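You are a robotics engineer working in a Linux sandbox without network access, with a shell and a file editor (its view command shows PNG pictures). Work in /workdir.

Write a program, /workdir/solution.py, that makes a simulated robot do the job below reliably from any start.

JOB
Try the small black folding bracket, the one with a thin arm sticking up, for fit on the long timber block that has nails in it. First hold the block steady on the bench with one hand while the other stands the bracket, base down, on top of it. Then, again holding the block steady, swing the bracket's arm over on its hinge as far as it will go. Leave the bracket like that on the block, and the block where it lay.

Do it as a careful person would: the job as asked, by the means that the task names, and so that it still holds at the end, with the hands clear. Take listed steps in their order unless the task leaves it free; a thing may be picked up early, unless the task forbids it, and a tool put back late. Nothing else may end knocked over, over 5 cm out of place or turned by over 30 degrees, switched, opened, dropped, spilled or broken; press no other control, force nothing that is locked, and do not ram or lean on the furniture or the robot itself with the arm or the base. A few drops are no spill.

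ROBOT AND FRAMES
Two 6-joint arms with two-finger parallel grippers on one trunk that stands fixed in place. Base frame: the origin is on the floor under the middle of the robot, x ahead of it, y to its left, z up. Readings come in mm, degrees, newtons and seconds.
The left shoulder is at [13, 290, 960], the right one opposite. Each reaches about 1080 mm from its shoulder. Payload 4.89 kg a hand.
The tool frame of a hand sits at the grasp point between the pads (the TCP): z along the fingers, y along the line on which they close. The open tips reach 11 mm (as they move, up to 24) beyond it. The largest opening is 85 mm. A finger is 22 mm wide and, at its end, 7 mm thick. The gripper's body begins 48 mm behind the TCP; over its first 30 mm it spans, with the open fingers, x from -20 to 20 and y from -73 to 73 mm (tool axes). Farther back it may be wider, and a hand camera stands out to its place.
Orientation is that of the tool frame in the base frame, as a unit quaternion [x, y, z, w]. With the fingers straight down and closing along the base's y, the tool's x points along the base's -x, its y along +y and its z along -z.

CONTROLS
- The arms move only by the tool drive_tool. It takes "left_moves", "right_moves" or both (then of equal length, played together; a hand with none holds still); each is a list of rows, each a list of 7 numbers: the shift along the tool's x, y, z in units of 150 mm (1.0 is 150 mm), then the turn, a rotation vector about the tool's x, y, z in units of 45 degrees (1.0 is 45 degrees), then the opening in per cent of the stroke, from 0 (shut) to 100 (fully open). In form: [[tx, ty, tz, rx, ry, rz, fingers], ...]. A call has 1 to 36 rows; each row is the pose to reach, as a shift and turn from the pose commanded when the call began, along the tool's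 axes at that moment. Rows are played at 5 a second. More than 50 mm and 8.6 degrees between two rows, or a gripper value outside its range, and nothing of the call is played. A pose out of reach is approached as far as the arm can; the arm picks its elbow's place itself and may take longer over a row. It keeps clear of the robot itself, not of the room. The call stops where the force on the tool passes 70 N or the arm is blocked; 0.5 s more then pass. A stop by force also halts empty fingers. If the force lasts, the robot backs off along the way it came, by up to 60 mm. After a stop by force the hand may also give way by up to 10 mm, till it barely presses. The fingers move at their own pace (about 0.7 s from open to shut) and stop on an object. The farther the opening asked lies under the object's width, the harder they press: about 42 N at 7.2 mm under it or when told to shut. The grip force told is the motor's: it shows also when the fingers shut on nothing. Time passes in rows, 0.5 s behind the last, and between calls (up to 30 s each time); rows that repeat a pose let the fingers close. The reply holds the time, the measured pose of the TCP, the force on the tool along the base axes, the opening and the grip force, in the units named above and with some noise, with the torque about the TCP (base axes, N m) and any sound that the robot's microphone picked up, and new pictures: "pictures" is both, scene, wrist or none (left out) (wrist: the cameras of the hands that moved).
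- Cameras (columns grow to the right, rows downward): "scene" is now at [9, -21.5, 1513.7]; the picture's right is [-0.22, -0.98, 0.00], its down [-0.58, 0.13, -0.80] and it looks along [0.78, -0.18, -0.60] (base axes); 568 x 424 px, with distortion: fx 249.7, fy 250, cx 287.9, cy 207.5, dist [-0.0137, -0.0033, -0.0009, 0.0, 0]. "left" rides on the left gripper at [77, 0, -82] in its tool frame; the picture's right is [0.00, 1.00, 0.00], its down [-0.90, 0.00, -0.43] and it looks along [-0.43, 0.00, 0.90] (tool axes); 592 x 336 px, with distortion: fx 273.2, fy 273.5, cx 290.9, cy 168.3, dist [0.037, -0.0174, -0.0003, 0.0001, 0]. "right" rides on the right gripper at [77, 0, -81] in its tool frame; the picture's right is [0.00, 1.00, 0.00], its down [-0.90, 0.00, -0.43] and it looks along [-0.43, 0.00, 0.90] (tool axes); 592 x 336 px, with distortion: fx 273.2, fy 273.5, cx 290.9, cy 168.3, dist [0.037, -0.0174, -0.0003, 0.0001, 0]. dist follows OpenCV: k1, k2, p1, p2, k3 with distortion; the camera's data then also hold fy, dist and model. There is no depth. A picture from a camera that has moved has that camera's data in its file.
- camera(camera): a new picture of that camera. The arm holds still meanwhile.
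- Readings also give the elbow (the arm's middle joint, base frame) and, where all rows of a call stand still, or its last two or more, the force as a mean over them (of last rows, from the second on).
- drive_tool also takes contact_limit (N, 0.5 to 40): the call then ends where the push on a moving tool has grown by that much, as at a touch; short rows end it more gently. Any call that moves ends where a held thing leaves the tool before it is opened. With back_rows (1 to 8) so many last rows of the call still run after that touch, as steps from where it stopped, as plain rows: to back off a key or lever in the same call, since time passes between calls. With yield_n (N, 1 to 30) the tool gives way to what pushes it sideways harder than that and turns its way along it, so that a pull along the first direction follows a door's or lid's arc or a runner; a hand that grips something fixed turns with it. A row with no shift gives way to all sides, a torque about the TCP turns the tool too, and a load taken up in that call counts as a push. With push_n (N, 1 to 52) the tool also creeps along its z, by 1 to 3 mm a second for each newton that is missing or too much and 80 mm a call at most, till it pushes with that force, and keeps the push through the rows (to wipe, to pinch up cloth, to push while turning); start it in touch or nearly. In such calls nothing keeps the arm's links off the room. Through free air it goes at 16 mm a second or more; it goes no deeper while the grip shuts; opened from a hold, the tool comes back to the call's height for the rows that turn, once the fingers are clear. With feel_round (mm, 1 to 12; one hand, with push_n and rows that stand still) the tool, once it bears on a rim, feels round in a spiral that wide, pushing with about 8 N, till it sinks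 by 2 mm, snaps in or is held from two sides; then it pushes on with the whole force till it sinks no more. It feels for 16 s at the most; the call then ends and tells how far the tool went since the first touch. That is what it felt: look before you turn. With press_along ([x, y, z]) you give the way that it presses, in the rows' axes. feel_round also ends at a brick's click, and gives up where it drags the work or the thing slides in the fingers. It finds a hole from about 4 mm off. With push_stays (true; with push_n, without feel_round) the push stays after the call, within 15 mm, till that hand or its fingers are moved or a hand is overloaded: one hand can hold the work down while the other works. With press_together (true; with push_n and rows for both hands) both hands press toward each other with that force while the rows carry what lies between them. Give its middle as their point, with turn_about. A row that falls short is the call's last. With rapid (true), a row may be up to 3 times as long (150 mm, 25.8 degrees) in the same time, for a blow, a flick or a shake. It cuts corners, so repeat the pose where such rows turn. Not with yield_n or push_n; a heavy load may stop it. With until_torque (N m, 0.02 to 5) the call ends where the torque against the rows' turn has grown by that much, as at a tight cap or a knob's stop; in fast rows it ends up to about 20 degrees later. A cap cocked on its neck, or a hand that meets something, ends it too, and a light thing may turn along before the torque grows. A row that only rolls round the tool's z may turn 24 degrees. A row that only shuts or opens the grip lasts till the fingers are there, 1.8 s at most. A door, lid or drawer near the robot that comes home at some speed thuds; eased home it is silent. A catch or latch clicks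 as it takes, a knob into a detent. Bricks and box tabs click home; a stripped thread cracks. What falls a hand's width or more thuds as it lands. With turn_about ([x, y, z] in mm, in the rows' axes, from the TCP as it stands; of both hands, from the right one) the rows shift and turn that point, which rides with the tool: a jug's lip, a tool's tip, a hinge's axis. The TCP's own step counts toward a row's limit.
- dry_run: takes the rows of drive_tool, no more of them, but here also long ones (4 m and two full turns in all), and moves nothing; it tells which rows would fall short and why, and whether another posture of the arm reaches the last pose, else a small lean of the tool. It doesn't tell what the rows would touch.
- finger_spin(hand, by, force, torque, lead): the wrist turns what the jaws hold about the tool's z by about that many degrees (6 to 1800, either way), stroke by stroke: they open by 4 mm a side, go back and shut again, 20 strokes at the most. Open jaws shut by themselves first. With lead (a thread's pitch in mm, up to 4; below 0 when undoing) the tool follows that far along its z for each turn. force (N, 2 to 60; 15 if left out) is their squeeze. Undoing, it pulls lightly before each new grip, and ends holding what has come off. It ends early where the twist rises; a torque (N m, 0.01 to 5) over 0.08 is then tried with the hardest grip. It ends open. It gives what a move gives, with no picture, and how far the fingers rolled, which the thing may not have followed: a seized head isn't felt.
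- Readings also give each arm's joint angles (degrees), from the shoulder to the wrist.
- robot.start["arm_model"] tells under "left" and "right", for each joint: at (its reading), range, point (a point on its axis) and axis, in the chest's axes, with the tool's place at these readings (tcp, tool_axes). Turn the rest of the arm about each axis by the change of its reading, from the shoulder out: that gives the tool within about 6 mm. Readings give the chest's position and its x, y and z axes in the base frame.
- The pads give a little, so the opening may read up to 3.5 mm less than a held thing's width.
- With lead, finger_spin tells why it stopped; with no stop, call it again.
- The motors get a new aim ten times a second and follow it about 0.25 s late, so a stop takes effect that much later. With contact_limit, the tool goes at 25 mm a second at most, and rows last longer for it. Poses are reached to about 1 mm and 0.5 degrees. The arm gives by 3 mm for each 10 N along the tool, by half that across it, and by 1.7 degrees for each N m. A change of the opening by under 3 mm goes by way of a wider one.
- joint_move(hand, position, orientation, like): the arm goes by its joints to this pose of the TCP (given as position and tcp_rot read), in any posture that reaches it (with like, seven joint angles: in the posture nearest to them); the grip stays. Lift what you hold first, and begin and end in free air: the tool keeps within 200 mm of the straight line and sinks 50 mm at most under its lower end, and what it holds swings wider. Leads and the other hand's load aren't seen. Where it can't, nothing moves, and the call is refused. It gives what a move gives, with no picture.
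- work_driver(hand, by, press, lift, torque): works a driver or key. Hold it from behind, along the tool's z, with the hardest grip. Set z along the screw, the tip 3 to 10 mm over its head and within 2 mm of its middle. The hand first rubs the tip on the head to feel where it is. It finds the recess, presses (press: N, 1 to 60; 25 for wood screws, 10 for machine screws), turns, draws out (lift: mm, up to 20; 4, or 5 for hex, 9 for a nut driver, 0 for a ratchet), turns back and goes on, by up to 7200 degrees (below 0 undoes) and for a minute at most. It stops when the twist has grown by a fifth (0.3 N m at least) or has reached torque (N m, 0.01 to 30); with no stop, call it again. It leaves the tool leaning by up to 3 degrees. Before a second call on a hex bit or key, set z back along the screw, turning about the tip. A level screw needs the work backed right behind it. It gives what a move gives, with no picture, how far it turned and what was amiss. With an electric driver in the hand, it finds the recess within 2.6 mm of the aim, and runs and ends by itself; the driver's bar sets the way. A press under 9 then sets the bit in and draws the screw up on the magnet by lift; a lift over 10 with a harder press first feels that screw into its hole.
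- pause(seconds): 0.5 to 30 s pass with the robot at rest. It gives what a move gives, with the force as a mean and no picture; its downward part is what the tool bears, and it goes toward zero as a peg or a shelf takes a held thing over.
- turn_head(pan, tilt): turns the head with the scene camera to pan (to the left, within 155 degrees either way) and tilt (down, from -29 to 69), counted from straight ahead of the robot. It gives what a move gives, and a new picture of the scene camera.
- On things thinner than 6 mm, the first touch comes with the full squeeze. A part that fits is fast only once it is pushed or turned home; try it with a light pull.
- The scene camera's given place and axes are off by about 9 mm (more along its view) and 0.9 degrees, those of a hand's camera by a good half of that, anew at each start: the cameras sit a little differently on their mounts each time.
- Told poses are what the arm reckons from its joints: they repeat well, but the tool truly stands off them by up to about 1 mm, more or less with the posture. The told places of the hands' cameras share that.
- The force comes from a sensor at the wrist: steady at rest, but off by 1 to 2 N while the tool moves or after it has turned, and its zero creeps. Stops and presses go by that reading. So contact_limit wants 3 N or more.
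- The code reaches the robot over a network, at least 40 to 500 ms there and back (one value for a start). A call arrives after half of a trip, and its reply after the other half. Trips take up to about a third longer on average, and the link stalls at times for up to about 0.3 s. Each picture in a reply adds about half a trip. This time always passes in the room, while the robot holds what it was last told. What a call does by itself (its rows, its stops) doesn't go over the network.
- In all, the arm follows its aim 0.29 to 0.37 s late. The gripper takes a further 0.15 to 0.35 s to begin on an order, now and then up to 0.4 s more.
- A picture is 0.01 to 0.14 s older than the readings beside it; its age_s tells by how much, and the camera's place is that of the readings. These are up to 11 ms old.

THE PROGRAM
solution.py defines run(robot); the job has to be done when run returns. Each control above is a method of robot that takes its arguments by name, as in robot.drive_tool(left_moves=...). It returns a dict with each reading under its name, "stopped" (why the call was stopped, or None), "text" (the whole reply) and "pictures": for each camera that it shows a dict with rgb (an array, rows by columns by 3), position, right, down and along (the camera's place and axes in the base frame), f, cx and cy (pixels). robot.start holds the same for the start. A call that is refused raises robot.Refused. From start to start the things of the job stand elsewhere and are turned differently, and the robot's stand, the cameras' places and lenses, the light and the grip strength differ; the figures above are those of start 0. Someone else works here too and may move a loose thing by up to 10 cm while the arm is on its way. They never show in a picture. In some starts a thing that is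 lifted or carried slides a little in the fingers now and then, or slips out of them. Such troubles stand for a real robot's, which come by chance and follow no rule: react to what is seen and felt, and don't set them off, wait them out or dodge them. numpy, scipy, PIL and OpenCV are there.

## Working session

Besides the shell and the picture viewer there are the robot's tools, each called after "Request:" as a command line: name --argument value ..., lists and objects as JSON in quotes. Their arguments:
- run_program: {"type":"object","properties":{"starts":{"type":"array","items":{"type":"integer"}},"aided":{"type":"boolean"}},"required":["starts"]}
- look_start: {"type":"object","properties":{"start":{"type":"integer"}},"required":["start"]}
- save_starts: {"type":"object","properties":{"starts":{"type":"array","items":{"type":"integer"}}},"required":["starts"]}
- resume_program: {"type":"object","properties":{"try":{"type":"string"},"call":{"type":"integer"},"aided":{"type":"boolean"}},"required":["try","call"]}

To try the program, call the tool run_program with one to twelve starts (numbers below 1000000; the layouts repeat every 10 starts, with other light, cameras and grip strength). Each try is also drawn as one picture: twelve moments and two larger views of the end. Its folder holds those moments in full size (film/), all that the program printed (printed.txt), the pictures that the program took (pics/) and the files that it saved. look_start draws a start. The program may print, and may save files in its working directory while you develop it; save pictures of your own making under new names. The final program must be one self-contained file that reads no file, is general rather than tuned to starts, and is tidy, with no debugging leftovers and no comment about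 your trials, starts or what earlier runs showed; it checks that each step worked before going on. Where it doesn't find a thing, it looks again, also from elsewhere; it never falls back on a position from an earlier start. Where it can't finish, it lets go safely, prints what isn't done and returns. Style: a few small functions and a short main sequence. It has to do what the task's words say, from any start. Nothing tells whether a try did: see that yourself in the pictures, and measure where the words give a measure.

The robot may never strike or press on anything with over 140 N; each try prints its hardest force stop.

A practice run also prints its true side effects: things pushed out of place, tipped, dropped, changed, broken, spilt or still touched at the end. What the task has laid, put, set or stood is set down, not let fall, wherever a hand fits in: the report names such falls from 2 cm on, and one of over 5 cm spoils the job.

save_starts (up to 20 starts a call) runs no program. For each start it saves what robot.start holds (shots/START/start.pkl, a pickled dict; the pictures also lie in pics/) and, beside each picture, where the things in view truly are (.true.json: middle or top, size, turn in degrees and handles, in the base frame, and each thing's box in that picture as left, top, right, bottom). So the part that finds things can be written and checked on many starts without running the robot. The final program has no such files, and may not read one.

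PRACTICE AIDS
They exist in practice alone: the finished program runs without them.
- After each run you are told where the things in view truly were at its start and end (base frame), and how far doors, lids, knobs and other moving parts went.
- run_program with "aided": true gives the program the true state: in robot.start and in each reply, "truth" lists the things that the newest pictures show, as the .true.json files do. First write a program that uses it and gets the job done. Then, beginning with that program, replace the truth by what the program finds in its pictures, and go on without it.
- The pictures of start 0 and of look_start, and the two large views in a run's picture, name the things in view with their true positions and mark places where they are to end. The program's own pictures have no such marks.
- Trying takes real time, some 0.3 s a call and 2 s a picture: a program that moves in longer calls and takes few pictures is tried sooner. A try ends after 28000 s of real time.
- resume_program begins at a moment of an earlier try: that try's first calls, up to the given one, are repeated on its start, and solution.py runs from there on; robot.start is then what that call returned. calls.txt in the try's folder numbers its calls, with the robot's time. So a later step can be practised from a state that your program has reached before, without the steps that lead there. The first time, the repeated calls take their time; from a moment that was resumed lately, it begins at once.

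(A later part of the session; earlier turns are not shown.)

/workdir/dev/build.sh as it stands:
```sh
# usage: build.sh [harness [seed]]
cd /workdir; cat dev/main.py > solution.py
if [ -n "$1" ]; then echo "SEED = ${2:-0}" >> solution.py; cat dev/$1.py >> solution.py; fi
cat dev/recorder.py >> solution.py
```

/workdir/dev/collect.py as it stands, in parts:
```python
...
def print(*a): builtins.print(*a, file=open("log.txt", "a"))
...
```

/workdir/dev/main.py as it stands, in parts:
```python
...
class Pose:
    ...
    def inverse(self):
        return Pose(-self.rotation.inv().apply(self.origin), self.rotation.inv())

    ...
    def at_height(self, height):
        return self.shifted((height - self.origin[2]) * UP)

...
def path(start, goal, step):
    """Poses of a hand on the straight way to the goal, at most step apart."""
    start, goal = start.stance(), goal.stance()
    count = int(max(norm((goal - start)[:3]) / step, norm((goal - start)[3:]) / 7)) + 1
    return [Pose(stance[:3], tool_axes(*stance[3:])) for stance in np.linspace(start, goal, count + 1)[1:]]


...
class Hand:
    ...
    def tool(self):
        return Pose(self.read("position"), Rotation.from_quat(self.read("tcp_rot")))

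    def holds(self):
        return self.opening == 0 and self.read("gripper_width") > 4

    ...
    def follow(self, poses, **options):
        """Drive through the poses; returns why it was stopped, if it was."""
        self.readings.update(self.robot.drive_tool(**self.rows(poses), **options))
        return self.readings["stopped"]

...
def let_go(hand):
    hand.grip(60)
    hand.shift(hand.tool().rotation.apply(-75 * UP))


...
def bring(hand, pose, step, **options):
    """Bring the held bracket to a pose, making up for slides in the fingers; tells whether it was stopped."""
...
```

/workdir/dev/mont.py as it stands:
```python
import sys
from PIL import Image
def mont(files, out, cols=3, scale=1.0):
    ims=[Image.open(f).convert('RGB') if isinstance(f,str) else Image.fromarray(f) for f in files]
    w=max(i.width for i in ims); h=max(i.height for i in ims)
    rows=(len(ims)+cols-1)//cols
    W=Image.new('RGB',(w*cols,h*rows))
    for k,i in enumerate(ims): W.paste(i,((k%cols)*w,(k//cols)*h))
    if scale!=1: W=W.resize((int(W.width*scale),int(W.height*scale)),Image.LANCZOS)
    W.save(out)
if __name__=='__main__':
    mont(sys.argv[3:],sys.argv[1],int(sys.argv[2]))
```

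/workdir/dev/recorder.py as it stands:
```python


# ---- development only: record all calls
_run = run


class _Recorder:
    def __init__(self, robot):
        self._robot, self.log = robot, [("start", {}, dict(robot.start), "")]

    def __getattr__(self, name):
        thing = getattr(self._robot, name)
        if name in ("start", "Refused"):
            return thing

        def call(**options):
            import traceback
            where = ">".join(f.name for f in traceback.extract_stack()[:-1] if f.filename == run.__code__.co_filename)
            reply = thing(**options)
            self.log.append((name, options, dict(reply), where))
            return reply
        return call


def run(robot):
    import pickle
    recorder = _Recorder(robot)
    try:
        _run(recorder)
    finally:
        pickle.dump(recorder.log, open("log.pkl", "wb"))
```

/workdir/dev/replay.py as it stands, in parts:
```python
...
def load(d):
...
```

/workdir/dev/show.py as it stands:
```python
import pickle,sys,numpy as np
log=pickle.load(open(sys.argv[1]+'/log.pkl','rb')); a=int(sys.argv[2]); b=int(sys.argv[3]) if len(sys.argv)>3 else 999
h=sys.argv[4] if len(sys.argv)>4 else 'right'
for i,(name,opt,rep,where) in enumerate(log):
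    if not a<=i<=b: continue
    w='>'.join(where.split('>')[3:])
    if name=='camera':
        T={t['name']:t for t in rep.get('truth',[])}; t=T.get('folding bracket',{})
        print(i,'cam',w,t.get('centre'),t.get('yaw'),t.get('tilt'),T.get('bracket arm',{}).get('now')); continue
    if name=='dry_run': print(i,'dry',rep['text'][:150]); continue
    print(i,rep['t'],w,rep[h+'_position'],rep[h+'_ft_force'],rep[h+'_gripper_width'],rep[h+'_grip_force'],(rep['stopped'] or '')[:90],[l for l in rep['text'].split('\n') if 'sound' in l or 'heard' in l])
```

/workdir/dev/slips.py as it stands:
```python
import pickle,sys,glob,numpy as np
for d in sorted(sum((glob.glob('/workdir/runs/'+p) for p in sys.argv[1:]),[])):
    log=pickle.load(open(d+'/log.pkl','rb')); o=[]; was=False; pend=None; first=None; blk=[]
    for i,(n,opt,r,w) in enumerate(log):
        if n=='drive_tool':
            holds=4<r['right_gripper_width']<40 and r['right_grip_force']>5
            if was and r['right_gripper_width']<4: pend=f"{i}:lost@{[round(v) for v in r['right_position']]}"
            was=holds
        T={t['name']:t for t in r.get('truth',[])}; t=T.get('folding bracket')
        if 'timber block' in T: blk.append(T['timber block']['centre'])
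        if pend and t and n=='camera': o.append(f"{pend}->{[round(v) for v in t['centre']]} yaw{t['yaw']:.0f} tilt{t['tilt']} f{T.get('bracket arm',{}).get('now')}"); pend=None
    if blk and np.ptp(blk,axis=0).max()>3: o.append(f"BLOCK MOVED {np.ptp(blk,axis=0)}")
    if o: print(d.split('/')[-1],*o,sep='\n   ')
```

```bash
cd /workdir; python3 dev/slips.py '010*' '01[2-9]*' '02*' 2>&1 | cut -c1-200 | tail -70
```

```text
010_start104
   28:lost@[769, -197, 1154]->[784, -187, 958] yaw37 tilt0 f7.2
   38:lost@[778, -190, 1150]->[786, -185, 958] yaw36 tilt0 f12.1
   63:lost@[734, 71, 1124]->[752, 158, 1026] yaw77 tilt90 f4.4
012_start104
   28:lost@[770, -198, 1155]->[783, -188, 958] yaw37 tilt0 f7.1
   42:lost@[721, 92, 1155]->[774, -6, 956] yaw59 tilt90 f10.2
012_start108
   30:lost@[642, -158, 1155]->[643, -271, 958] yaw-70 tilt0 f10.4
   44:lost@[645, -128, 1151]->[648, -239, 958] yaw-67 tilt0 f16.4
   56:lost@[653, -124, 1144]->[649, -228, 958] yaw-64 tilt0 f26.7
   66:lost@[653, -239, 1128]->[655, -243, 958] yaw-64 tilt0 f11.4
   80:lost@[654, 164, 1156]->[669, 63, 958] yaw-11 tilt0 f15.5
012_start116
   28:lost@[639, -84, 1154]->[633, -76, 958] yaw131 tilt0 f5.5
Traceback (most recent call last):
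  File "/workdir/dev/slips.py", line 3, in <module>
    log=pickle.load(open(d+'/log.pkl','rb')); o=[]; was=False; pend=None; first=None; blk=[]
                    ~~~~^^^^^^^^^^^^^^^^^^^
FileNotFoundError: [Errno 2] No such file or directory: '/workdir/runs/013_start114/log.pkl'
```

```bash
cd /workdir; python3 dev/slips.py '01[4-9]*' '02*' 2>&1 | cut -c1-200 | tail -70
```

```text
015_start113
   47:lost@[795, -175, 1071]->[789, -209, 958] yaw-24 tilt0 f7.1
   58:lost@[801, -215, 1133]->[792, -210, 958] yaw-24 tilt0 f14.0
016_start115
   53:lost@[515, -141, 1065]->[189, -302, 19] yaw-30 tilt80 f15.9
018_start111
   29:lost@[794, -198, 1041]->[793, -134, 958] yaw-164 tilt0 f23.6
   42:lost@[780, -136, 1138]->[790, -134, 958] yaw-163 tilt0 f26.3
021_start200
   29:lost@[640, -186, 1140]->[639, -181, 958] yaw112 tilt0 f1.7
   42:lost@[641, -190, 1134]->[641, -184, 958] yaw113 tilt0 f1.0
021_start207
   29:lost@[722, -393, 1153]->[723, -393, 958] yaw-124 tilt0 f5.2
022_start205
   40:lost@[551, -299, 1155]->[550, -290, 958] yaw73 tilt0 f9.2
   53:lost@[547, -295, 1140]->[551, -284, 958] yaw74 tilt0 f2.1
```

```bash
cd /workdir; cat > dev/dropper.py <<'E'


# ---- development only: lose the bracket on the way, once, to practise the recovery
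_carry = carry


def carry(hand, place):
    globals()["carry"] = _carry
    rng = np.random.default_rng(int(abs(hand.robot.start["right_position"][0] * 10)) + SEED)
    top = place.origin[2]
    bring(hand, (hand.tool() * hand.held).at_height(top + 60), 25)
    if hand.holds():
        poses = path(hand.tool(), place.at_height(top + 60) * hand.held.inverse(), 25)
        back = rng.integers(0, 6)
        print("harness: dropping", back, "rows before the end of", len(poses))
        hand.follow(poses[:max(1, len(poses) - back)])
    let_go(hand)
    return False
E
sh dev/build.sh dropper 1
```

```text
(no output)
```

Request:
run_program --starts '[100,101,102,103,105,107,109,110]' --aided true

```text
start 100: the program ran to its end; ended at 141 s after 65 calls; force stops 0; side effects: none; picture: runs/023_start100/film.png
truly, at the start (base frame, mm): timber block middle [642.0, 71.0, 975.0], turned -73.0 degrees; folding bracket middle [637.0, -175.0, 958.0], turned 112.0 degrees; bracket arm middle [645.0, -195.0, 995.0], turned to 0.0 degrees (shut 0.0, open 55.0); started nail middle [613.0, 167.0, 1017.0], slid to 0.0 (shut 0.0, open 28.0); beech dowel middle [639.0, 80.0, 1010.0], slid to 0.0 (shut 0.0, open 25.0); rusty nail middle [668.0, -15.0, 998.0], slid to 0.0 (shut 0.0, open 30.0)
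truly, at the end (base frame, mm): timber block middle [642.0, 71.0, 975.0], turned -73.0 degrees; folding bracket middle [658.0, 39.0, 1028.0], turned -118.0 degrees; bracket arm middle [658.0, 40.0, 1035.0], turned to 55.0 degrees (shut 0.0, open 55.0); started nail middle [613.0, 166.0, 1017.0], slid to 0.0 (shut 0.0, open 28.0); beech dowel middle [639.0, 80.0, 1010.0], slid to 0.0 (shut 0.0, open 25.0); rusty nail middle [668.0, -15.0, 998.0], slid to 0.0 (shut 0.0, open 30.0); orange flat screwdriver middle [880.0, 48.0, 953.0], turned -86.0 degrees; broad plastic scraper middle [876.0, 247.0, 942.0], turned -87.0 degrees; shaft handwheel middle [1000.0, 97.0, 1019.0], turned to -0.0 degrees (shut 0.0, open 360.0)
truly, parts that move: bracket arm turns from 0 (shut) to 55 (open) degrees: 0 at the start, 0 to 55 on the way, 55 at the end; started nail slides from 0 (shut) to 28 (open) mm: 0 at the start, 0 to 0 on the way, 0 at the end; beech dowel slides from 0 (shut) to 25 (open) mm: 0 at the start, 0 to 0 on the way, 0 at the end; rusty nail slides from 0 (shut) to 30 (open) mm: 0 at the start, 0 to 0 on the way, 0 at the end; shaft handwheel turns from 0 (shut) to 360 (open) degrees: -0 at the start, -0 to -0 on the way, -0 at the end; gearbox cover slides from -1 (shut) to 1 (open) mm: 0 at the start, 0 to 0 on the way, 0 at the end; filler pipe turns from 0 (shut) to 180 (open) degrees: 0 at the start, 0 to 0 on the way, 0 at the end; hex cover bolt turns from 0 (shut) to 180 (open) degrees: 0 at the start, 0 to 0 on the way, 0 at the end
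harness: dropping 5 rows before the end of 19

start 101: the program ran to its end; ended at 212 s after 48 calls; force stops 0; side effects: fold bracket was dropped, not set down; picture: runs/023_start101/film.png
truly, at the start (base frame, mm): timber block middle [719.0, 83.0, 975.0], turned -94.0 degrees; folding bracket middle [806.0, -144.0, 958.0], turned -116.0 degrees; bracket arm middle [815.0, -124.0, 995.0], turned to 0.0 degrees (shut 0.0, open 55.0); beech dowel middle [720.0, 93.0, 1010.0], slid to 0.0 (shut 0.0, open 25.0); started nail middle [727.0, 183.0, 1017.0], slid to 0.0 (shut 0.0, open 28.0); rusty nail middle [712.0, -7.0, 998.0], slid to 0.0 (shut 0.0, open 30.0)
truly, at the end (base frame, mm): timber block middle [719.0, 83.0, 975.0], turned -95.0 degrees; folding bracket middle [803.0, -24.0, 958.0], turned -126.0 degrees; bracket arm middle [813.0, -11.0, 991.0], turned to 10.5 degrees (shut 0.0, open 55.0); started nail middle [728.0, 183.0, 1017.0], slid to 0.0 (shut 0.0, open 28.0); beech dowel middle [720.0, 93.0, 1010.0], slid to 0.0 (shut 0.0, open 25.0); broad plastic scraper middle [926.0, 248.0, 942.0], turned -87.0 degrees; orange flat screwdriver middle [930.0, 48.0, 953.0], turned -86.0 degrees; shaft handwheel middle [1050.0, 97.0, 1019.0], turned to -0.0 degrees (shut 0.0, open 360.0)
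truly, parts that move: bracket arm turns from 0 (shut) to 55 (open) degrees: 0 at the start, 0 to 10.5 on the way, 10.5 at the end; beech dowel slides from 0 (shut) to 25 (open) mm: 0 at the start, 0 to 0 on the way, 0 at the end; started nail slides from 0 (shut) to 28 (open) mm: 0 at the start, 0 to 0 on the way, 0 at the end; rusty nail slides from 0 (shut) to 30 (open) mm: 0 at the start, 0 to 0 on the way, 0 at the end; shaft handwheel turns from 0 (shut) to 360 (open) degrees: -0 at the start, -0 to -0 on the way, -0 at the end; gearbox cover slides from -1 (shut) to 1 (open) mm: 0 at the start, 0 to 0 on the way, 0 at the end; hex cover bolt turns from 0 (shut) to 180 (open) degrees: 0 at the start, 0 to 0 on the way, 0 at the end; socket cap screw turns from 0 (shut) to 360 (open) degrees: 0 at the start, 0 to 0 on the way, 0 at the end
harness: dropping 2 rows before the end of 9
Not done: the bracket is not to be seen, so it is neither on the block nor folded

start 102: the program ran to its end; ended at 1076 s after 245 calls; force stops 0; side effects: fold bracket tipped; picture: runs/023_start102/film.png
truly, at the start (base frame, mm): timber block middle [636.0, 166.0, 975.0], turned 101.0 degrees; folding bracket middle [703.0, -189.0, 958.0], turned -56.0 degrees; bracket arm middle [690.0, -171.0, 995.0], turned to 0.0 degrees (shut 0.0, open 55.0); beech dowel middle [638.0, 156.0, 1010.0], slid to 0.0 (shut 0.0, open 25.0); rusty nail middle [619.0, 254.0, 998.0], slid to 0.0 (shut 0.0, open 30.0); orange flat screwdriver middle [830.0, 48.0, 953.0], turned -86.0 degrees; broad plastic scraper middle [826.0, 248.0, 942.0], turned -87.0 degrees
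truly, at the end (base frame, mm): timber block middle [636.0, 166.0, 975.0], turned 101.0 degrees; folding bracket middle [628.0, 108.0, 1026.0], turned 53.0 degrees; bracket arm middle [587.0, 114.0, 1026.0], turned to 1.8 degrees (shut 0.0, open 55.0); rusty nail middle [620.0, 255.0, 998.0], slid to 0.0 (shut 0.0, open 30.0); beech dowel middle [638.0, 156.0, 1010.0], slid to 0.0 (shut 0.0, open 25.0); started nail middle [654.0, 68.0, 1017.0], slid to 0.3 (shut 0.0, open 28.0); broad plastic scraper middle [826.0, 248.0, 942.0], turned -87.0 degrees; orange flat screwdriver middle [830.0, 48.0, 953.0], turned -86.0 degrees; shaft handwheel middle [950.0, 97.0, 1019.0], turned to -0.0 degrees (shut 0.0, open 360.0)
truly, parts that move: bracket arm turns from 0 (shut) to 55 (open) degrees: 0 at the start, 0 to 1.8 on the way, 1.8 at the end; beech dowel slides from 0 (shut) to 25 (open) mm: 0 at the start, 0 to 0 on the way, 0 at the end; rusty nail slides from 0 (shut) to 30 (open) mm: 0 at the start, 0 to 0 on the way, 0 at the end; started nail slides from 0 (shut) to 28 (open) mm: 0 at the start, 0 to 0.3 on the way, 0.3 at the end; socket cap screw turns from 0 (shut) to 360 (open) degrees: 0 at the start, 0 to 0 on the way, 0 at the end; shaft handwheel turns from 0 (shut) to 360 (open) degrees: -0 at the start, -0 to -0 on the way, -0 at the end; gearbox cover slides from -1 (shut) to 1 (open) mm: 0 at the start, 0 to 0 on the way, 0 at the end; hex cover bolt turns from 0 (shut) to 180 (open) degrees: 0 at the start, 0 to 0 on the way, 0 at the end
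harness: dropping 1 rows before the end of 16
The bracket lies on its side.
The bracket was not gripped; looking again.
The bracket lies on its side.
The bracket was not gripped; looking again.
The bracket lies on its side.
The bracket was not gripped; looking again.
The bracket lies on its side.
The bracket was not gripped; looking again.
The bracket lies on its side.
The bracket was not gripped; looking again.
The bracket lies on its side.
The bracket was not gripped; looking again.
The bracket lies on its side.
The bracket was not gripped; looking again.
The bracket lies on its side.
The bracket was not gripped; looking again.
The bracket lies on its side.
The bracket was not gripped; looking again.
The bracket lies on its side.
The bracket was not gripped; looking again.
The bracket lies on its side.
The bracket was not gripped; looking again.
The bracket lies on its side.
The bracket was not gripped; looking again.
The bracket lies on its side.
The bracket was not gripped; looking again.
The bracket lies on its side.
The bracket was not gripped; looking again.
The bracket lies on its side.
The bracket was not gripped; looking again.
The bracket lies on its side.
The bracket was not gripped; looking again.
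The bracket lies on its side.
The bracket was not gripped; looking again.
The bracket lies on its side.
The bracket was not gripped; looking again.
The bracket lies on its side.
The bracket was not gripped; looking again.
Not done: the bracket does not stand on the block and is not folded

start 103: the program ran to its end; ended at 475 s after 245 calls; force stops 0; side effects: fold bracket tipped; fold bracket was dropped, not set down; picture: runs/023_start103/film.png
truly, at the start (base frame, mm): timber block middle [745.0, 36.0, 975.0], turned 91.0 degrees; folding bracket middle [653.0, -283.0, 958.0], turned 32.0 degrees; bracket arm middle [634.0, -295.0, 995.0], turned to 0.0 degrees (shut 0.0, open 55.0); started nail middle [746.0, -64.0, 1017.0], slid to 0.0 (shut 0.0, open 28.0); beech dowel middle [745.0, 26.0, 1010.0], slid to 0.0 (shut 0.0, open 25.0)
truly, at the end (base frame, mm): timber block middle [745.0, 36.0, 975.0], turned 91.0 degrees; folding bracket middle [726.0, -166.0, 956.0], turned 20.0 degrees; bracket arm middle [718.0, -207.0, 956.0], turned to 2.3 degrees (shut 0.0, open 55.0); rusty nail middle [744.0, 126.0, 998.0], slid to 0.0 (shut 0.0, open 30.0); beech dowel middle [745.0, 26.0, 1010.0], slid to 0.0 (shut 0.0, open 25.0); started nail middle [747.0, -64.0, 1017.0], slid to 0.0 (shut 0.0, open 28.0); broad plastic scraper middle [876.0, 197.0, 942.0], turned -87.0 degrees; orange flat screwdriver middle [880.0, -2.0, 953.0], turned -86.0 degrees; shaft handwheel middle [1000.0, 47.0, 1019.0], turned to -0.0 degrees (shut 0.0, open 360.0); hex cover bolt middle [946.0, -182.0, 1037.0], turned to 0.0 degrees (shut 0.0, open 180.0)
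truly, parts that move: bracket arm turns from 0 (shut) to 55 (open) degrees: 0 at the start, 0 to 2.3 on the way, 2.3 at the end; started nail slides from 0 (shut) to 28 (open) mm: 0 at the start, 0 to 0 on the way, 0 at the end; beech dowel slides from 0 (shut) to 25 (open) mm: 0 at the start, 0 to 0 on the way, 0 at the end; shaft handwheel turns from 0 (shut) to 360 (open) degrees: -0 at the start, -0 to -0 on the way, -0 at the end; hex cover bolt turns from 0 (shut) to 180 (open) degrees: 0 at the start, 0 to 0 on the way, 0 at the end; rusty nail slides from 0 (shut) to 30 (open) mm: 0 at the start, 0 to 0 on the way, 0 at the end; gearbox cover slides from -1 (shut) to 1 (open) mm: 0 at the start, 0 to 0 on the way, 0 at the end; filler pipe turns from 0 (shut) to 180 (open) degrees: 0 at the start, 0 to 0 on the way, 0 at the end
harness: dropping 5 rows before the end of 11
The bracket lies on its side.
The bracket was not gripped; looking again.
The bracket lies on its side.
The bracket was not gripped; looking again.
The bracket lies on its side.
The bracket was not gripped; looking again.
The bracket lies on its side.
The bracket was not gripped; looking again.
The bracket lies on its side.
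The bracket was not gripped; looking again.
The bracket lies on its side.
The bracket was not gripped; looking again.
The bracket lies on its side.
The bracket was not gripped; looking again.
The bracket lies on its side.
The bracket was not gripped; looking again.
The bracket lies on its side.
The bracket was not gripped; looking again.
The bracket lies on its side.
The bracket was not gripped; looking again.
The bracket lies on its side.
The bracket was not gripped; looking again.
The bracket lies on its side.
The bracket was not gripped; looking again.
The bracket lies on its side.
The bracket was not gripped; looking again.
The bracket lies on its side.
The bracket was not gripped; looking again.
The bracket lies on its side.
The bracket was not gripped; looking again.
The bracket lies on its side.
The bracket was not gripped; looking again.
The bracket lies on its side.
The bracket was not gripped; looking again.
The bracket lies on its side.
The bracket was not gripped; looking again.
The bracket lies on its side.
The bracket was not gripped; looking again.
Not done: the bracket does not stand on the block and is not folded

start 105: the program ran to its end; ended at 165 s after 76 calls; force stops 0; side effects: none; picture: runs/023_start105/film.png
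truly, at the start (base frame, mm): timber block middle [633.0, 191.0, 975.0], turned 91.0 degrees; folding bracket middle [557.0, -285.0, 958.0], turned 69.0 degrees; bracket arm middle [549.0, -306.0, 995.0], turned to 0.0 degrees (shut 0.0, open 55.0); started nail middle [634.0, 91.0, 1017.0], slid to 0.0 (shut 0.0, open 28.0); beech dowel middle [633.0, 181.0, 1010.0], slid to 0.0 (shut 0.0, open 25.0)
truly, at the end (base frame, mm): timber block middle [633.0, 191.0, 975.0], turned 91.0 degrees; folding bracket middle [628.0, 129.0, 1028.0], turned 46.0 degrees; bracket arm middle [627.0, 128.0, 1035.0], turned to 55.0 degrees (shut 0.0, open 55.0); rusty nail middle [632.0, 281.0, 998.0], slid to 0.0 (shut 0.0, open 30.0); beech dowel middle [633.0, 181.0, 1010.0], slid to 0.0 (shut 0.0, open 25.0); started nail middle [634.0, 91.0, 1017.0], slid to -0.0 (shut 0.0, open 28.0); broad plastic scraper middle [826.0, 247.0, 942.0], turned -87.0 degrees; orange flat screwdriver middle [830.0, 48.0, 953.0], turned -86.0 degrees; shaft handwheel middle [950.0, 97.0, 1019.0], turned to -0.0 degrees (shut 0.0, open 360.0); socket cap screw middle [898.0, -246.0, 1037.0], turned to 0.0 degrees (shut 0.0, open 360.0); microfibre cloth middle [953.0, 497.0, 943.0], its own corners [[788.0, 666.0, 944.0], [785.0, 343.0, 943.0], [1108.0, 334.0, 944.0], [1111.0, 658.0, 943.0]], 100% lying open
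truly, parts that move: bracket arm turns from 0 (shut) to 55 (open) degrees: 0 at the start, 0 to 55 on the way, 55 at the end; started nail slides from 0 (shut) to 28 (open) mm: 0 at the start, 0 to 0 on the way, -0 at the end; beech dowel slides from 0 (shut) to 25 (open) mm: 0 at the start, 0 to 0 on the way, 0 at the end; rusty nail slides from 0 (shut) to 30 (open) mm: 0 at the start, 0 to 0 on the way, 0 at the end; socket cap screw turns from 0 (shut) to 360 (open) degrees: 0 at the start, 0 to 0 on the way, 0 at the end; shaft handwheel turns from 0 (shut) to 360 (open) degrees: -0 at the start, -0 to -0 on the way, -0 at the end; hex cover bolt turns from 0 (shut) to 180 (open) degrees: 0 at the start, 0 to 0 on the way, 0 at the end; split pin slides from 0 (shut) to 26 (open) mm: -0 at the start, -0 to -0 on the way, -0 at the end
The bracket slipped out of the fingers.

start 107: the program ran to its end; ended at 145 s after 95 calls; force stops 0; side effects: none; picture: runs/023_start107/film.png
truly, at the start (base frame, mm): timber block middle [694.0, 121.0, 975.0], turned -59.0 degrees; folding bracket middle [714.0, -401.0, 958.0], turned -123.0 degrees; bracket arm middle [726.0, -383.0, 995.0], turned to 0.0 degrees (shut 0.0, open 55.0); beech dowel middle [689.0, 129.0, 1010.0], slid to 0.0 (shut 0.0, open 25.0); rusty nail middle [740.0, 43.0, 998.0], slid to 0.0 (shut 0.0, open 30.0)
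truly, at the end (base frame, mm): timber block middle [694.0, 121.0, 975.0], turned -59.0 degrees; folding bracket middle [717.0, 93.0, 1028.0], turned -104.0 degrees; bracket arm middle [717.0, 93.0, 1035.0], turned to 55.0 degrees (shut 0.0, open 55.0); started nail middle [643.0, 207.0, 1017.0], slid to -0.0 (shut 0.0, open 28.0); beech dowel middle [689.0, 129.0, 1010.0], slid to 0.0 (shut 0.0, open 25.0); broad plastic scraper middle [876.0, 197.0, 942.0], turned -87.0 degrees; orange flat screwdriver middle [880.0, -2.0, 953.0], turned -86.0 degrees
truly, parts that move: bracket arm turns from 0 (shut) to 55 (open) degrees: 0 at the start, 0 to 55 on the way, 55 at the end; beech dowel slides from 0 (shut) to 25 (open) mm: 0 at the start, 0 to 0 on the way, 0 at the end; rusty nail slides from 0 (shut) to 30 (open) mm: 0 at the start, 0 to 0 on the way, -0 at the end; started nail slides from 0 (shut) to 28 (open) mm: 0 at the start, 0 to 0 on the way, -0 at the end; shaft handwheel turns from 0 (shut) to 360 (open) degrees: -0 at the start, -0 to -0 on the way, -0 at the end; gearbox cover slides from -1 (shut) to 1 (open) mm: 0 at the start, 0 to 0 on the way, 0 at the end; filler pipe turns from 0 (shut) to 180 (open) degrees: 0 at the start, 0 to 0 on the way, 0 at the end; socket cap screw turns from 0 (shut) to 360 (open) degrees: 0 at the start, 0 to 0 on the way, 0 at the end
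harness: dropping 1 rows before the end of 20
The bracket slipped out of the fingers.
The bracket slipped out of the fingers.

start 109: the program ran to its end; ended at 484 s after 245 calls; force stops 0; side effects: fold bracket tipped; fold bracket was dropped, not set down; picture: runs/023_start109/film.png
truly, at the start (base frame, mm): timber block middle [711.0, 98.0, 975.0], turned 105.0 degrees; folding bracket middle [741.0, -139.0, 958.0], turned 45.0 degrees; bracket arm middle [726.0, -155.0, 995.0], turned to 0.0 degrees (shut 0.0, open 55.0); started nail middle [737.0, 1.0, 1017.0], slid to 0.0 (shut 0.0, open 28.0); beech dowel middle [714.0, 88.0, 1010.0], slid to 0.0 (shut 0.0, open 25.0)
truly, at the end (base frame, mm): timber block middle [711.0, 98.0, 975.0], turned 105.0 degrees; folding bracket middle [803.0, -100.0, 956.0], turned 32.0 degrees; bracket arm middle [805.0, -141.0, 956.0], turned to 2.2 degrees (shut 0.0, open 55.0); rusty nail middle [688.0, 185.0, 998.0], slid to 0.0 (shut 0.0, open 30.0); beech dowel middle [714.0, 88.0, 1010.0], slid to 0.0 (shut 0.0, open 25.0); started nail middle [737.0, 1.0, 1017.0], slid to -0.0 (shut 0.0, open 28.0); broad plastic scraper middle [926.0, 197.0, 942.0], turned -87.0 degrees; orange flat screwdriver middle [930.0, -2.0, 953.0], turned -86.0 degrees
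truly, parts that move: bracket arm turns from 0 (shut) to 55 (open) degrees: 0 at the start, 0 to 2.2 on the way, 2.2 at the end; started nail slides from 0 (shut) to 28 (open) mm: 0 at the start, 0 to 0 on the way, -0 at the end; beech dowel slides from 0 (shut) to 25 (open) mm: 0 at the start, 0 to 0 on the way, 0 at the end; rusty nail slides from 0 (shut) to 30 (open) mm: 0 at the start, 0 to 0 on the way, 0 at the end; shaft handwheel turns from 0 (shut) to 360 (open) degrees: -0 at the start, -0 to -0 on the way, -0 at the end; socket cap screw turns from 0 (shut) to 360 (open) degrees: 0 at the start, 0 to 0 on the way, 0 at the end; gearbox cover slides from -1 (shut) to 1 (open) mm: 0 at the start, 0 to 0 on the way, 0 at the end; hex cover bolt turns from 0 (shut) to 180 (open) degrees: 0 at the start, 0 to 0 on the way, 0 at the end
harness: dropping 3 rows before the end of 7
The bracket lies on its side.
The bracket was not gripped; looking again.
The bracket lies on its side.
The bracket was not gripped; looking again.
The bracket lies on its side.
The bracket was not gripped; looking again.
The bracket lies on its side.
The bracket was not gripped; looking again.
The bracket lies on its side.
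The bracket was not gripped; looking again.
The bracket lies on its side.
The bracket was not gripped; looking again.
The bracket lies on its side.
The bracket was not gripped; looking again.
The bracket lies on its side.
The bracket was not gripped; looking again.
The bracket lies on its side.
The bracket was not gripped; looking again.
The bracket lies on its side.
The bracket was not gripped; looking again.
The bracket lies on its side.
The bracket was not gripped; looking again.
The bracket lies on its side.
The bracket was not gripped; looking again.
The bracket lies on its side.
The bracket was not gripped; looking again.
The bracket lies on its side.
The bracket was not gripped; looking again.
The bracket lies on its side.
The bracket was not gripped; looking again.
The bracket lies on its side.
The bracket was not gripped; looking again.
The bracket lies on its side.
The bracket was not gripped; looking again.
The bracket lies on its side.
The bracket was not gripped; looking again.
The bracket lies on its side.
The bracket was not gripped; looking again.
Not done: the bracket does not stand on the block and is not folded

start 110: the program ran to its end; ended at 230 s after 94 calls; force stops 0; side effects: none; picture: runs/023_start110/film.png
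truly, at the start (base frame, mm): timber block middle [642.0, 71.0, 975.0], turned -73.0 degrees; folding bracket middle [637.0, -175.0, 958.0], turned 112.0 degrees; bracket arm middle [645.0, -195.0, 995.0], turned to 0.0 degrees (shut 0.0, open 55.0); started nail middle [613.0, 167.0, 1017.0], slid to 0.0 (shut 0.0, open 28.0); rusty nail middle [668.0, -15.0, 998.0], slid to 0.0 (shut 0.0, open 30.0); beech dowel middle [639.0, 80.0, 1010.0], slid to 0.0 (shut 0.0, open 25.0)
truly, at the end (base frame, mm): timber block middle [642.0, 71.0, 975.0], turned -73.0 degrees; folding bracket middle [651.0, 26.0, 1028.0], turned 63.0 degrees; bracket arm middle [650.0, 25.0, 1035.0], turned to 55.0 degrees (shut 0.0, open 55.0); started nail middle [612.0, 166.0, 1017.0], slid to 0.0 (shut 0.0, open 28.0); beech dowel middle [639.0, 80.0, 1010.0], slid to 0.0 (shut 0.0, open 25.0); rusty nail middle [668.0, -15.0, 998.0], slid to -0.0 (shut 0.0, open 30.0); orange flat screwdriver middle [880.0, 48.0, 953.0], turned -86.0 degrees; broad plastic scraper middle [876.0, 247.0, 942.0], turned -87.0 degrees; shaft handwheel middle [1000.0, 97.0, 1019.0], turned to -0.0 degrees (shut 0.0, open 360.0)
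truly, parts that move: bracket arm turns from 0 (shut) to 55 (open) degrees: 0 at the start, 0 to 55 on the way, 55 at the end; started nail slides from 0 (shut) to 28 (open) mm: 0 at the start, 0 to 0 on the way, 0 at the end; rusty nail slides from 0 (shut) to 30 (open) mm: 0 at the start, 0 to 0 on the way, -0 at the end; beech dowel slides from 0 (shut) to 25 (open) mm: 0 at the start, 0 to 0 on the way, 0 at the end; shaft handwheel turns from 0 (shut) to 360 (open) degrees: -0 at the start, -0 to -0 on the way, -0 at the end; gearbox cover slides from -1 (shut) to 1 (open) mm: 0 at the start, 0 to 0 on the way, 0 at the end; filler pipe turns from 0 (shut) to 180 (open) degrees: 0 at the start, 0 to 0 on the way, 0 at the end; hex cover bolt turns from 0 (shut) to 180 (open) degrees: 0 at the start, 0 to 0 on the way, 0 at the end
harness: dropping 4 rows before the end of 19
The bracket lies on its side.
The bracket lies on its side.
```

```bash
cd /workdir; for s in 102 103 109; do echo == $s; python3 dev/show.py runs/023_start$s 34 46 right | cut -c1-250; done; echo == 101; python3 dev/show.py runs/023_start101 33 48 right | cut -c1-200
cat > /tmp/v.py <<'E'
import sys; sys.path.insert(0,'/workdir/dev')
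from replay import *
V,b=load('023_start101'); ims=[v.rgb.astype(np.uint8) for i,v in V.items() if i>32]; print([i for i in V if i>32])
mont(ims,'/workdir/m0.png',2)
E
python3 /tmp/v.py
```

```text
== 102
34 60.9 find_bracket>look_from>move>follow [558.1, -209.9, 1330.2] [0.7, 0.7, 0.2] 85.1 0.1  []
35 cam find_bracket>look_from>view [628.0, 108.0, 1026.0] 53.0 90 1.8
36 83.7 find_bracket>close_view>look_at>look_from>move>follow [507.0, 100.4, 1185.1] [1.4, 0.1, -0.3] 85.1 0.0  []
37 cam find_bracket>close_view>look_at>look_from>view [628.0, 108.0, 1026.0] 53.0 90 1.8
38 dry every row is in reach
39 93.3 right_bracket>fetch>move>follow [635.1, 124.5, 1187.4] [1.5, 2.0, -0.8] 85.1 0.1  []
40 95.2 right_bracket>fetch>pick>move>follow [650.9, 129.4, 1113.3] [1.2, 1.4, 0.7] 51.2 0.1  []
41 cam right_bracket>fetch>pick>view [628.0, 108.0, 1026.0] 53.0 90 1.8
42 98.8 right_bracket>fetch>pick>move>follow [651.0, 130.3, 1055.4] [0.2, -0.8, 0.6] 51.2 0.0 stopped in row 8 (right hand): the force on the tool changed by as much as was asked; the  []
43 100.3 right_bracket>fetch>pick>let_go>grip>follow [651.0, 130.3, 1055.4] [0.6, 0.4, 0.5] 51.2 0.2  []
44 101.3 right_bracket>fetch>pick>let_go>shift>move>follow [650.5, 130.6, 1130.8] [0.0, 0.0, -0.3] 51.2 0.1  []
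45 104.2 find_bracket>look_from>move>follow [561.8, -211.3, 1329.2] [0.0, -0.6, -0.3] 85.1 0.0  []
46 cam find_bracket>look_from>view [628.0, 108.0, 1026.0] 53.0 90 1.8
== 103
34 56.6 find_bracket>look_from>move>follow [561.6, -209.5, 1330.9] [0.0, 0.9, 0.8] 84.9 0.1  []
35 cam find_bracket>look_from>view [726.0, -166.0, 956.0] 20.0 90 2.3
36 62.0 find_bracket>close_view>look_at>look_from>move>follow [625.2, -129.0, 1116.6] [0.8, 2.4, 1.2] 84.9 0.1  []
37 cam find_bracket>close_view>look_at>look_from>view [726.0, -166.0, 956.0] 20.0 90 2.3
38 dry every row is in reach
39 67.7 right_bracket>fetch>move>follow [751.6, -149.1, 1119.1] [-0.1, 0.1, 1.4] 84.9 0.0  []
40 69.6 right_bracket>fetch>pick>move>follow [752.9, -149.8, 1043.4] [0.5, -0.2, 0.9] 50.8 0.0  []
41 cam right_bracket>fetch>pick>view [726.0, -166.0, 956.0] 20.0 90 2.3
42 72.0 right_bracket>fetch>pick>move>follow [753.0, -149.3, 1023.8] [0.1, 0.2, 0.3] 50.8 0.4 stopped in row 4 (right hand): the force on the tool changed by as much as was asked; the  []
43 73.5 right_bracket>fetch>pick>let_go>grip>follow [753.0, -149.3, 1023.9] [-0.2, -0.3, -0.1] 50.8 0.0  []
44 74.7 right_bracket>fetch>pick>let_go>shift>move>follow [752.7, -149.1, 1099.2] [0.1, 0.2, -0.3] 50.8 0.0  []
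45 77.3 find_bracket>look_from>move>follow [560.3, -209.6, 1330.8] [-0.5, 1.5, 0.5] 85.2 0.0  []
46 cam find_bracket>look_from>view [726.0, -166.0, 956.0] 20.0 90 2.3
== 109
34 50.5 find_bracket>look_from>move>follow [559.0, -209.9, 1330.3] [0.3, 0.5, 1.0] 85.0 0.0  []
35 cam find_bracket>look_from>view [803.0, -100.0, 956.0] 32.0 90 2.2
36 55.7 find_bracket>close_view>look_at>look_from>move>follow [698.5, -82.3, 1116.0] [0.1, 0.3, 1.6] 85.0 0.0  []
37 cam find_bracket>close_view>look_at>look_from>view [803.0, -100.0, 956.0] 32.0 90 2.2
38 dry every row is in reach
39 61.1 right_bracket>fetch>move>follow [817.4, -78.5, 1117.4] [-0.2, 0.6, 0.5] 85.0 0.1  []
40 62.8 right_bracket>fetch>pick>move>follow [825.2, -77.8, 1044.7] [-0.1, 0.9, 0.5] 51.1 0.0  []
41 cam right_bracket>fetch>pick>view [803.0, -100.0, 956.0] 32.0 90 2.2
42 66.5 right_bracket>fetch>pick>move>follow [825.6, -77.0, 984.6] [-0.2, -0.8, 0.6] 50.8 0.1 stopped in row 8 (right hand): the force on the tool changed by as much as was asked; the  []
43 67.9 right_bracket>fetch>pick>let_go>grip>follow [825.7, -77.0, 984.8] [-0.1, -0.1, 0.2] 51.1 0.1  []
44 69.0 right_bracket>fetch>pick>let_go>shift>move>follow [825.1, -77.2, 1059.3] [0.0, 0.0, 0.0] 51.1 0.1  []
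45 71.9 find_bracket>look_from>move>follow [562.2, -209.1, 1331.5] [-0.1, -0.1, 0.3] 85.0 0.2  []
46 cam find_bracket>look_from>view [803.0, -100.0, 956.0] 32.0 90 2.2
== 101
33 66.9 carry>let_go>shift>move>follow [723.6, -11.6, 1221.5] [0.1, 0.6, -0.6] 50.7 0.0  []
34 69.5 find_bracket>look_from>move>follow [559.4, -210.5, 1331.0] [0.1, 3.7, -1.6] 84.8 0.1  []
35 cam find_bracket>look_from>view [803.0, -24.0, 958.0] -126.0 0 10.5
36 94.5 find_bracket>look_from>move>follow [699.8, -99.8, 1279.4] [-0.2, -0.7, -0.3] 84.8 0.0  []
37 cam find_bracket>look_from>view [803.0, -24.0, 958.0] -126.0 0 10.5
38 127.0 find_bracket>close_view>look_at>look_from>move>follow [703.2, -44.4, 1117.2] [-0.3, 3.1, -1.2] 84.8 0.0  []
39 cam find_bracket>close_view>look_at>look_from>view [803.0, -24.0, 958.0] -126.0 0 10.5
40 150.6 find_bracket>look_from>move>follow [561.1, -399.3, 1280.0] [-0.1, 4.3, -1.6] 84.8 0.1  []
41 cam find_bracket>look_from>view [803.0, -24.0, 958.0] -126.0 0 10.5
42 168.9 find_bracket>look_from>move>follow [560.9, -79.5, 1278.5] [-0.4, 1.2, -1.2] 84.8 0.0  []
43 cam find_bracket>look_from>view [803.0, -24.0, 958.0] -126.0 0 10.5
44 192.2 find_bracket>look_from>move>follow [451.0, -251.2, 1280.5] [-0.3, 4.3, -1.7] 84.8 0.0  []
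45 cam find_bracket>look_from>view [803.0, -24.0, 958.0] -126.0 0 10.5
46 207.4 shift>move>follow [451.3, -250.7, 1280.4] [-0.7, 4.3, -2.4] 84.8 0.0  []
47 209.4 move>follow [559.7, -210.0, 1329.7] [-0.6, 4.6, -1.6] 84.8 0.1  []
48 211.4 shift>move>follow [560.2, -210.1, 1329.2] [-0.9, 4.2, -2.0] 84.8 0.2  []
[35, 37, 39, 41, 43, 45]
```

View /workdir/m0.png

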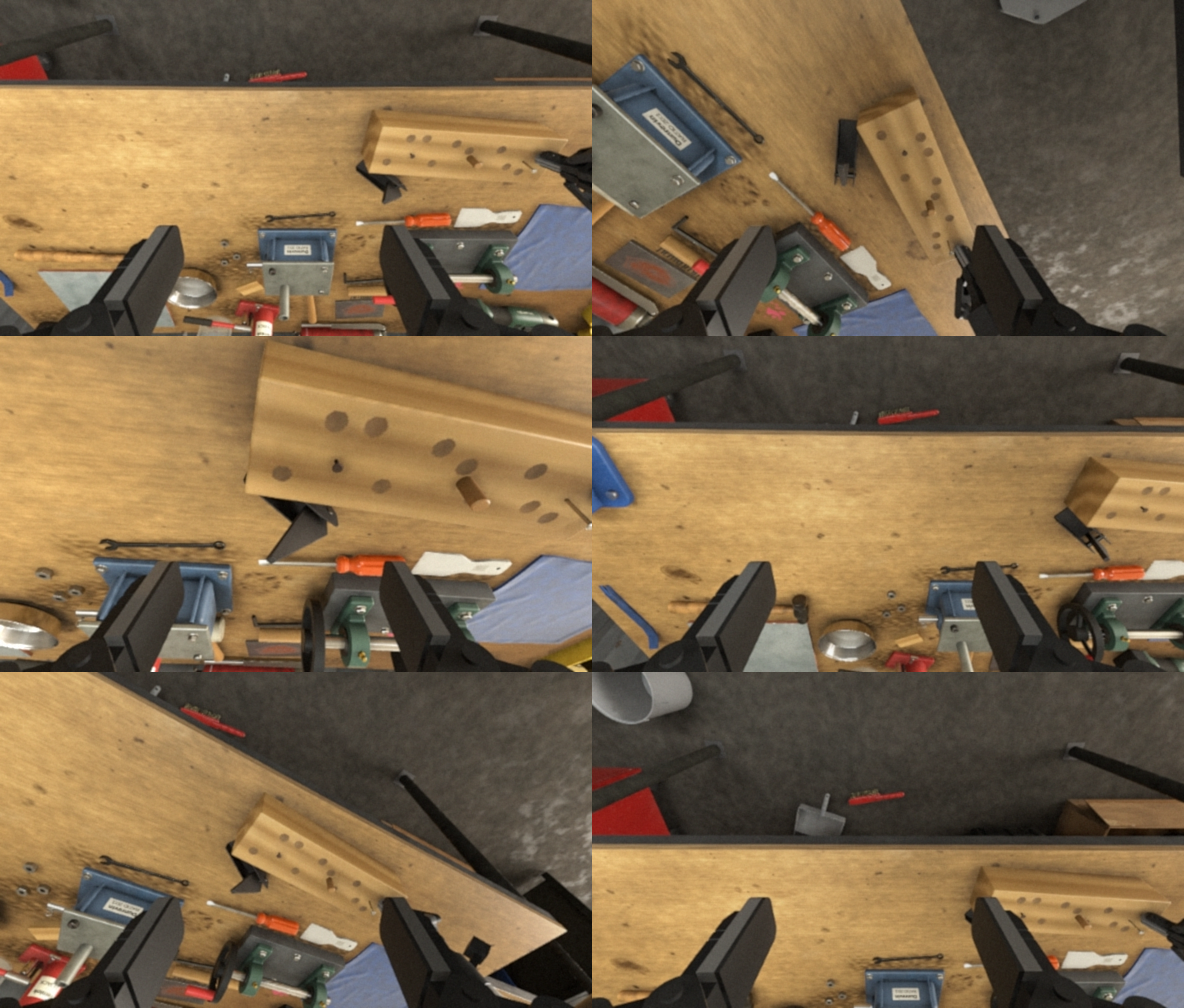

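```bash
cd /workdir; cat > /tmp/v.py <<'E'
import sys; sys.path.insert(0,'/workdir/dev')
from replay import *
ims=[]
for s in(102,103,109):
    V,b=load(f'023_start{s}'); ims+=[V[i].rgb.astype(np.uint8) for i in(37,41)]
mont(ims,'/workdir/m1.png',2)
E
python3 /tmp/v.py
```

```text
(no output)
```

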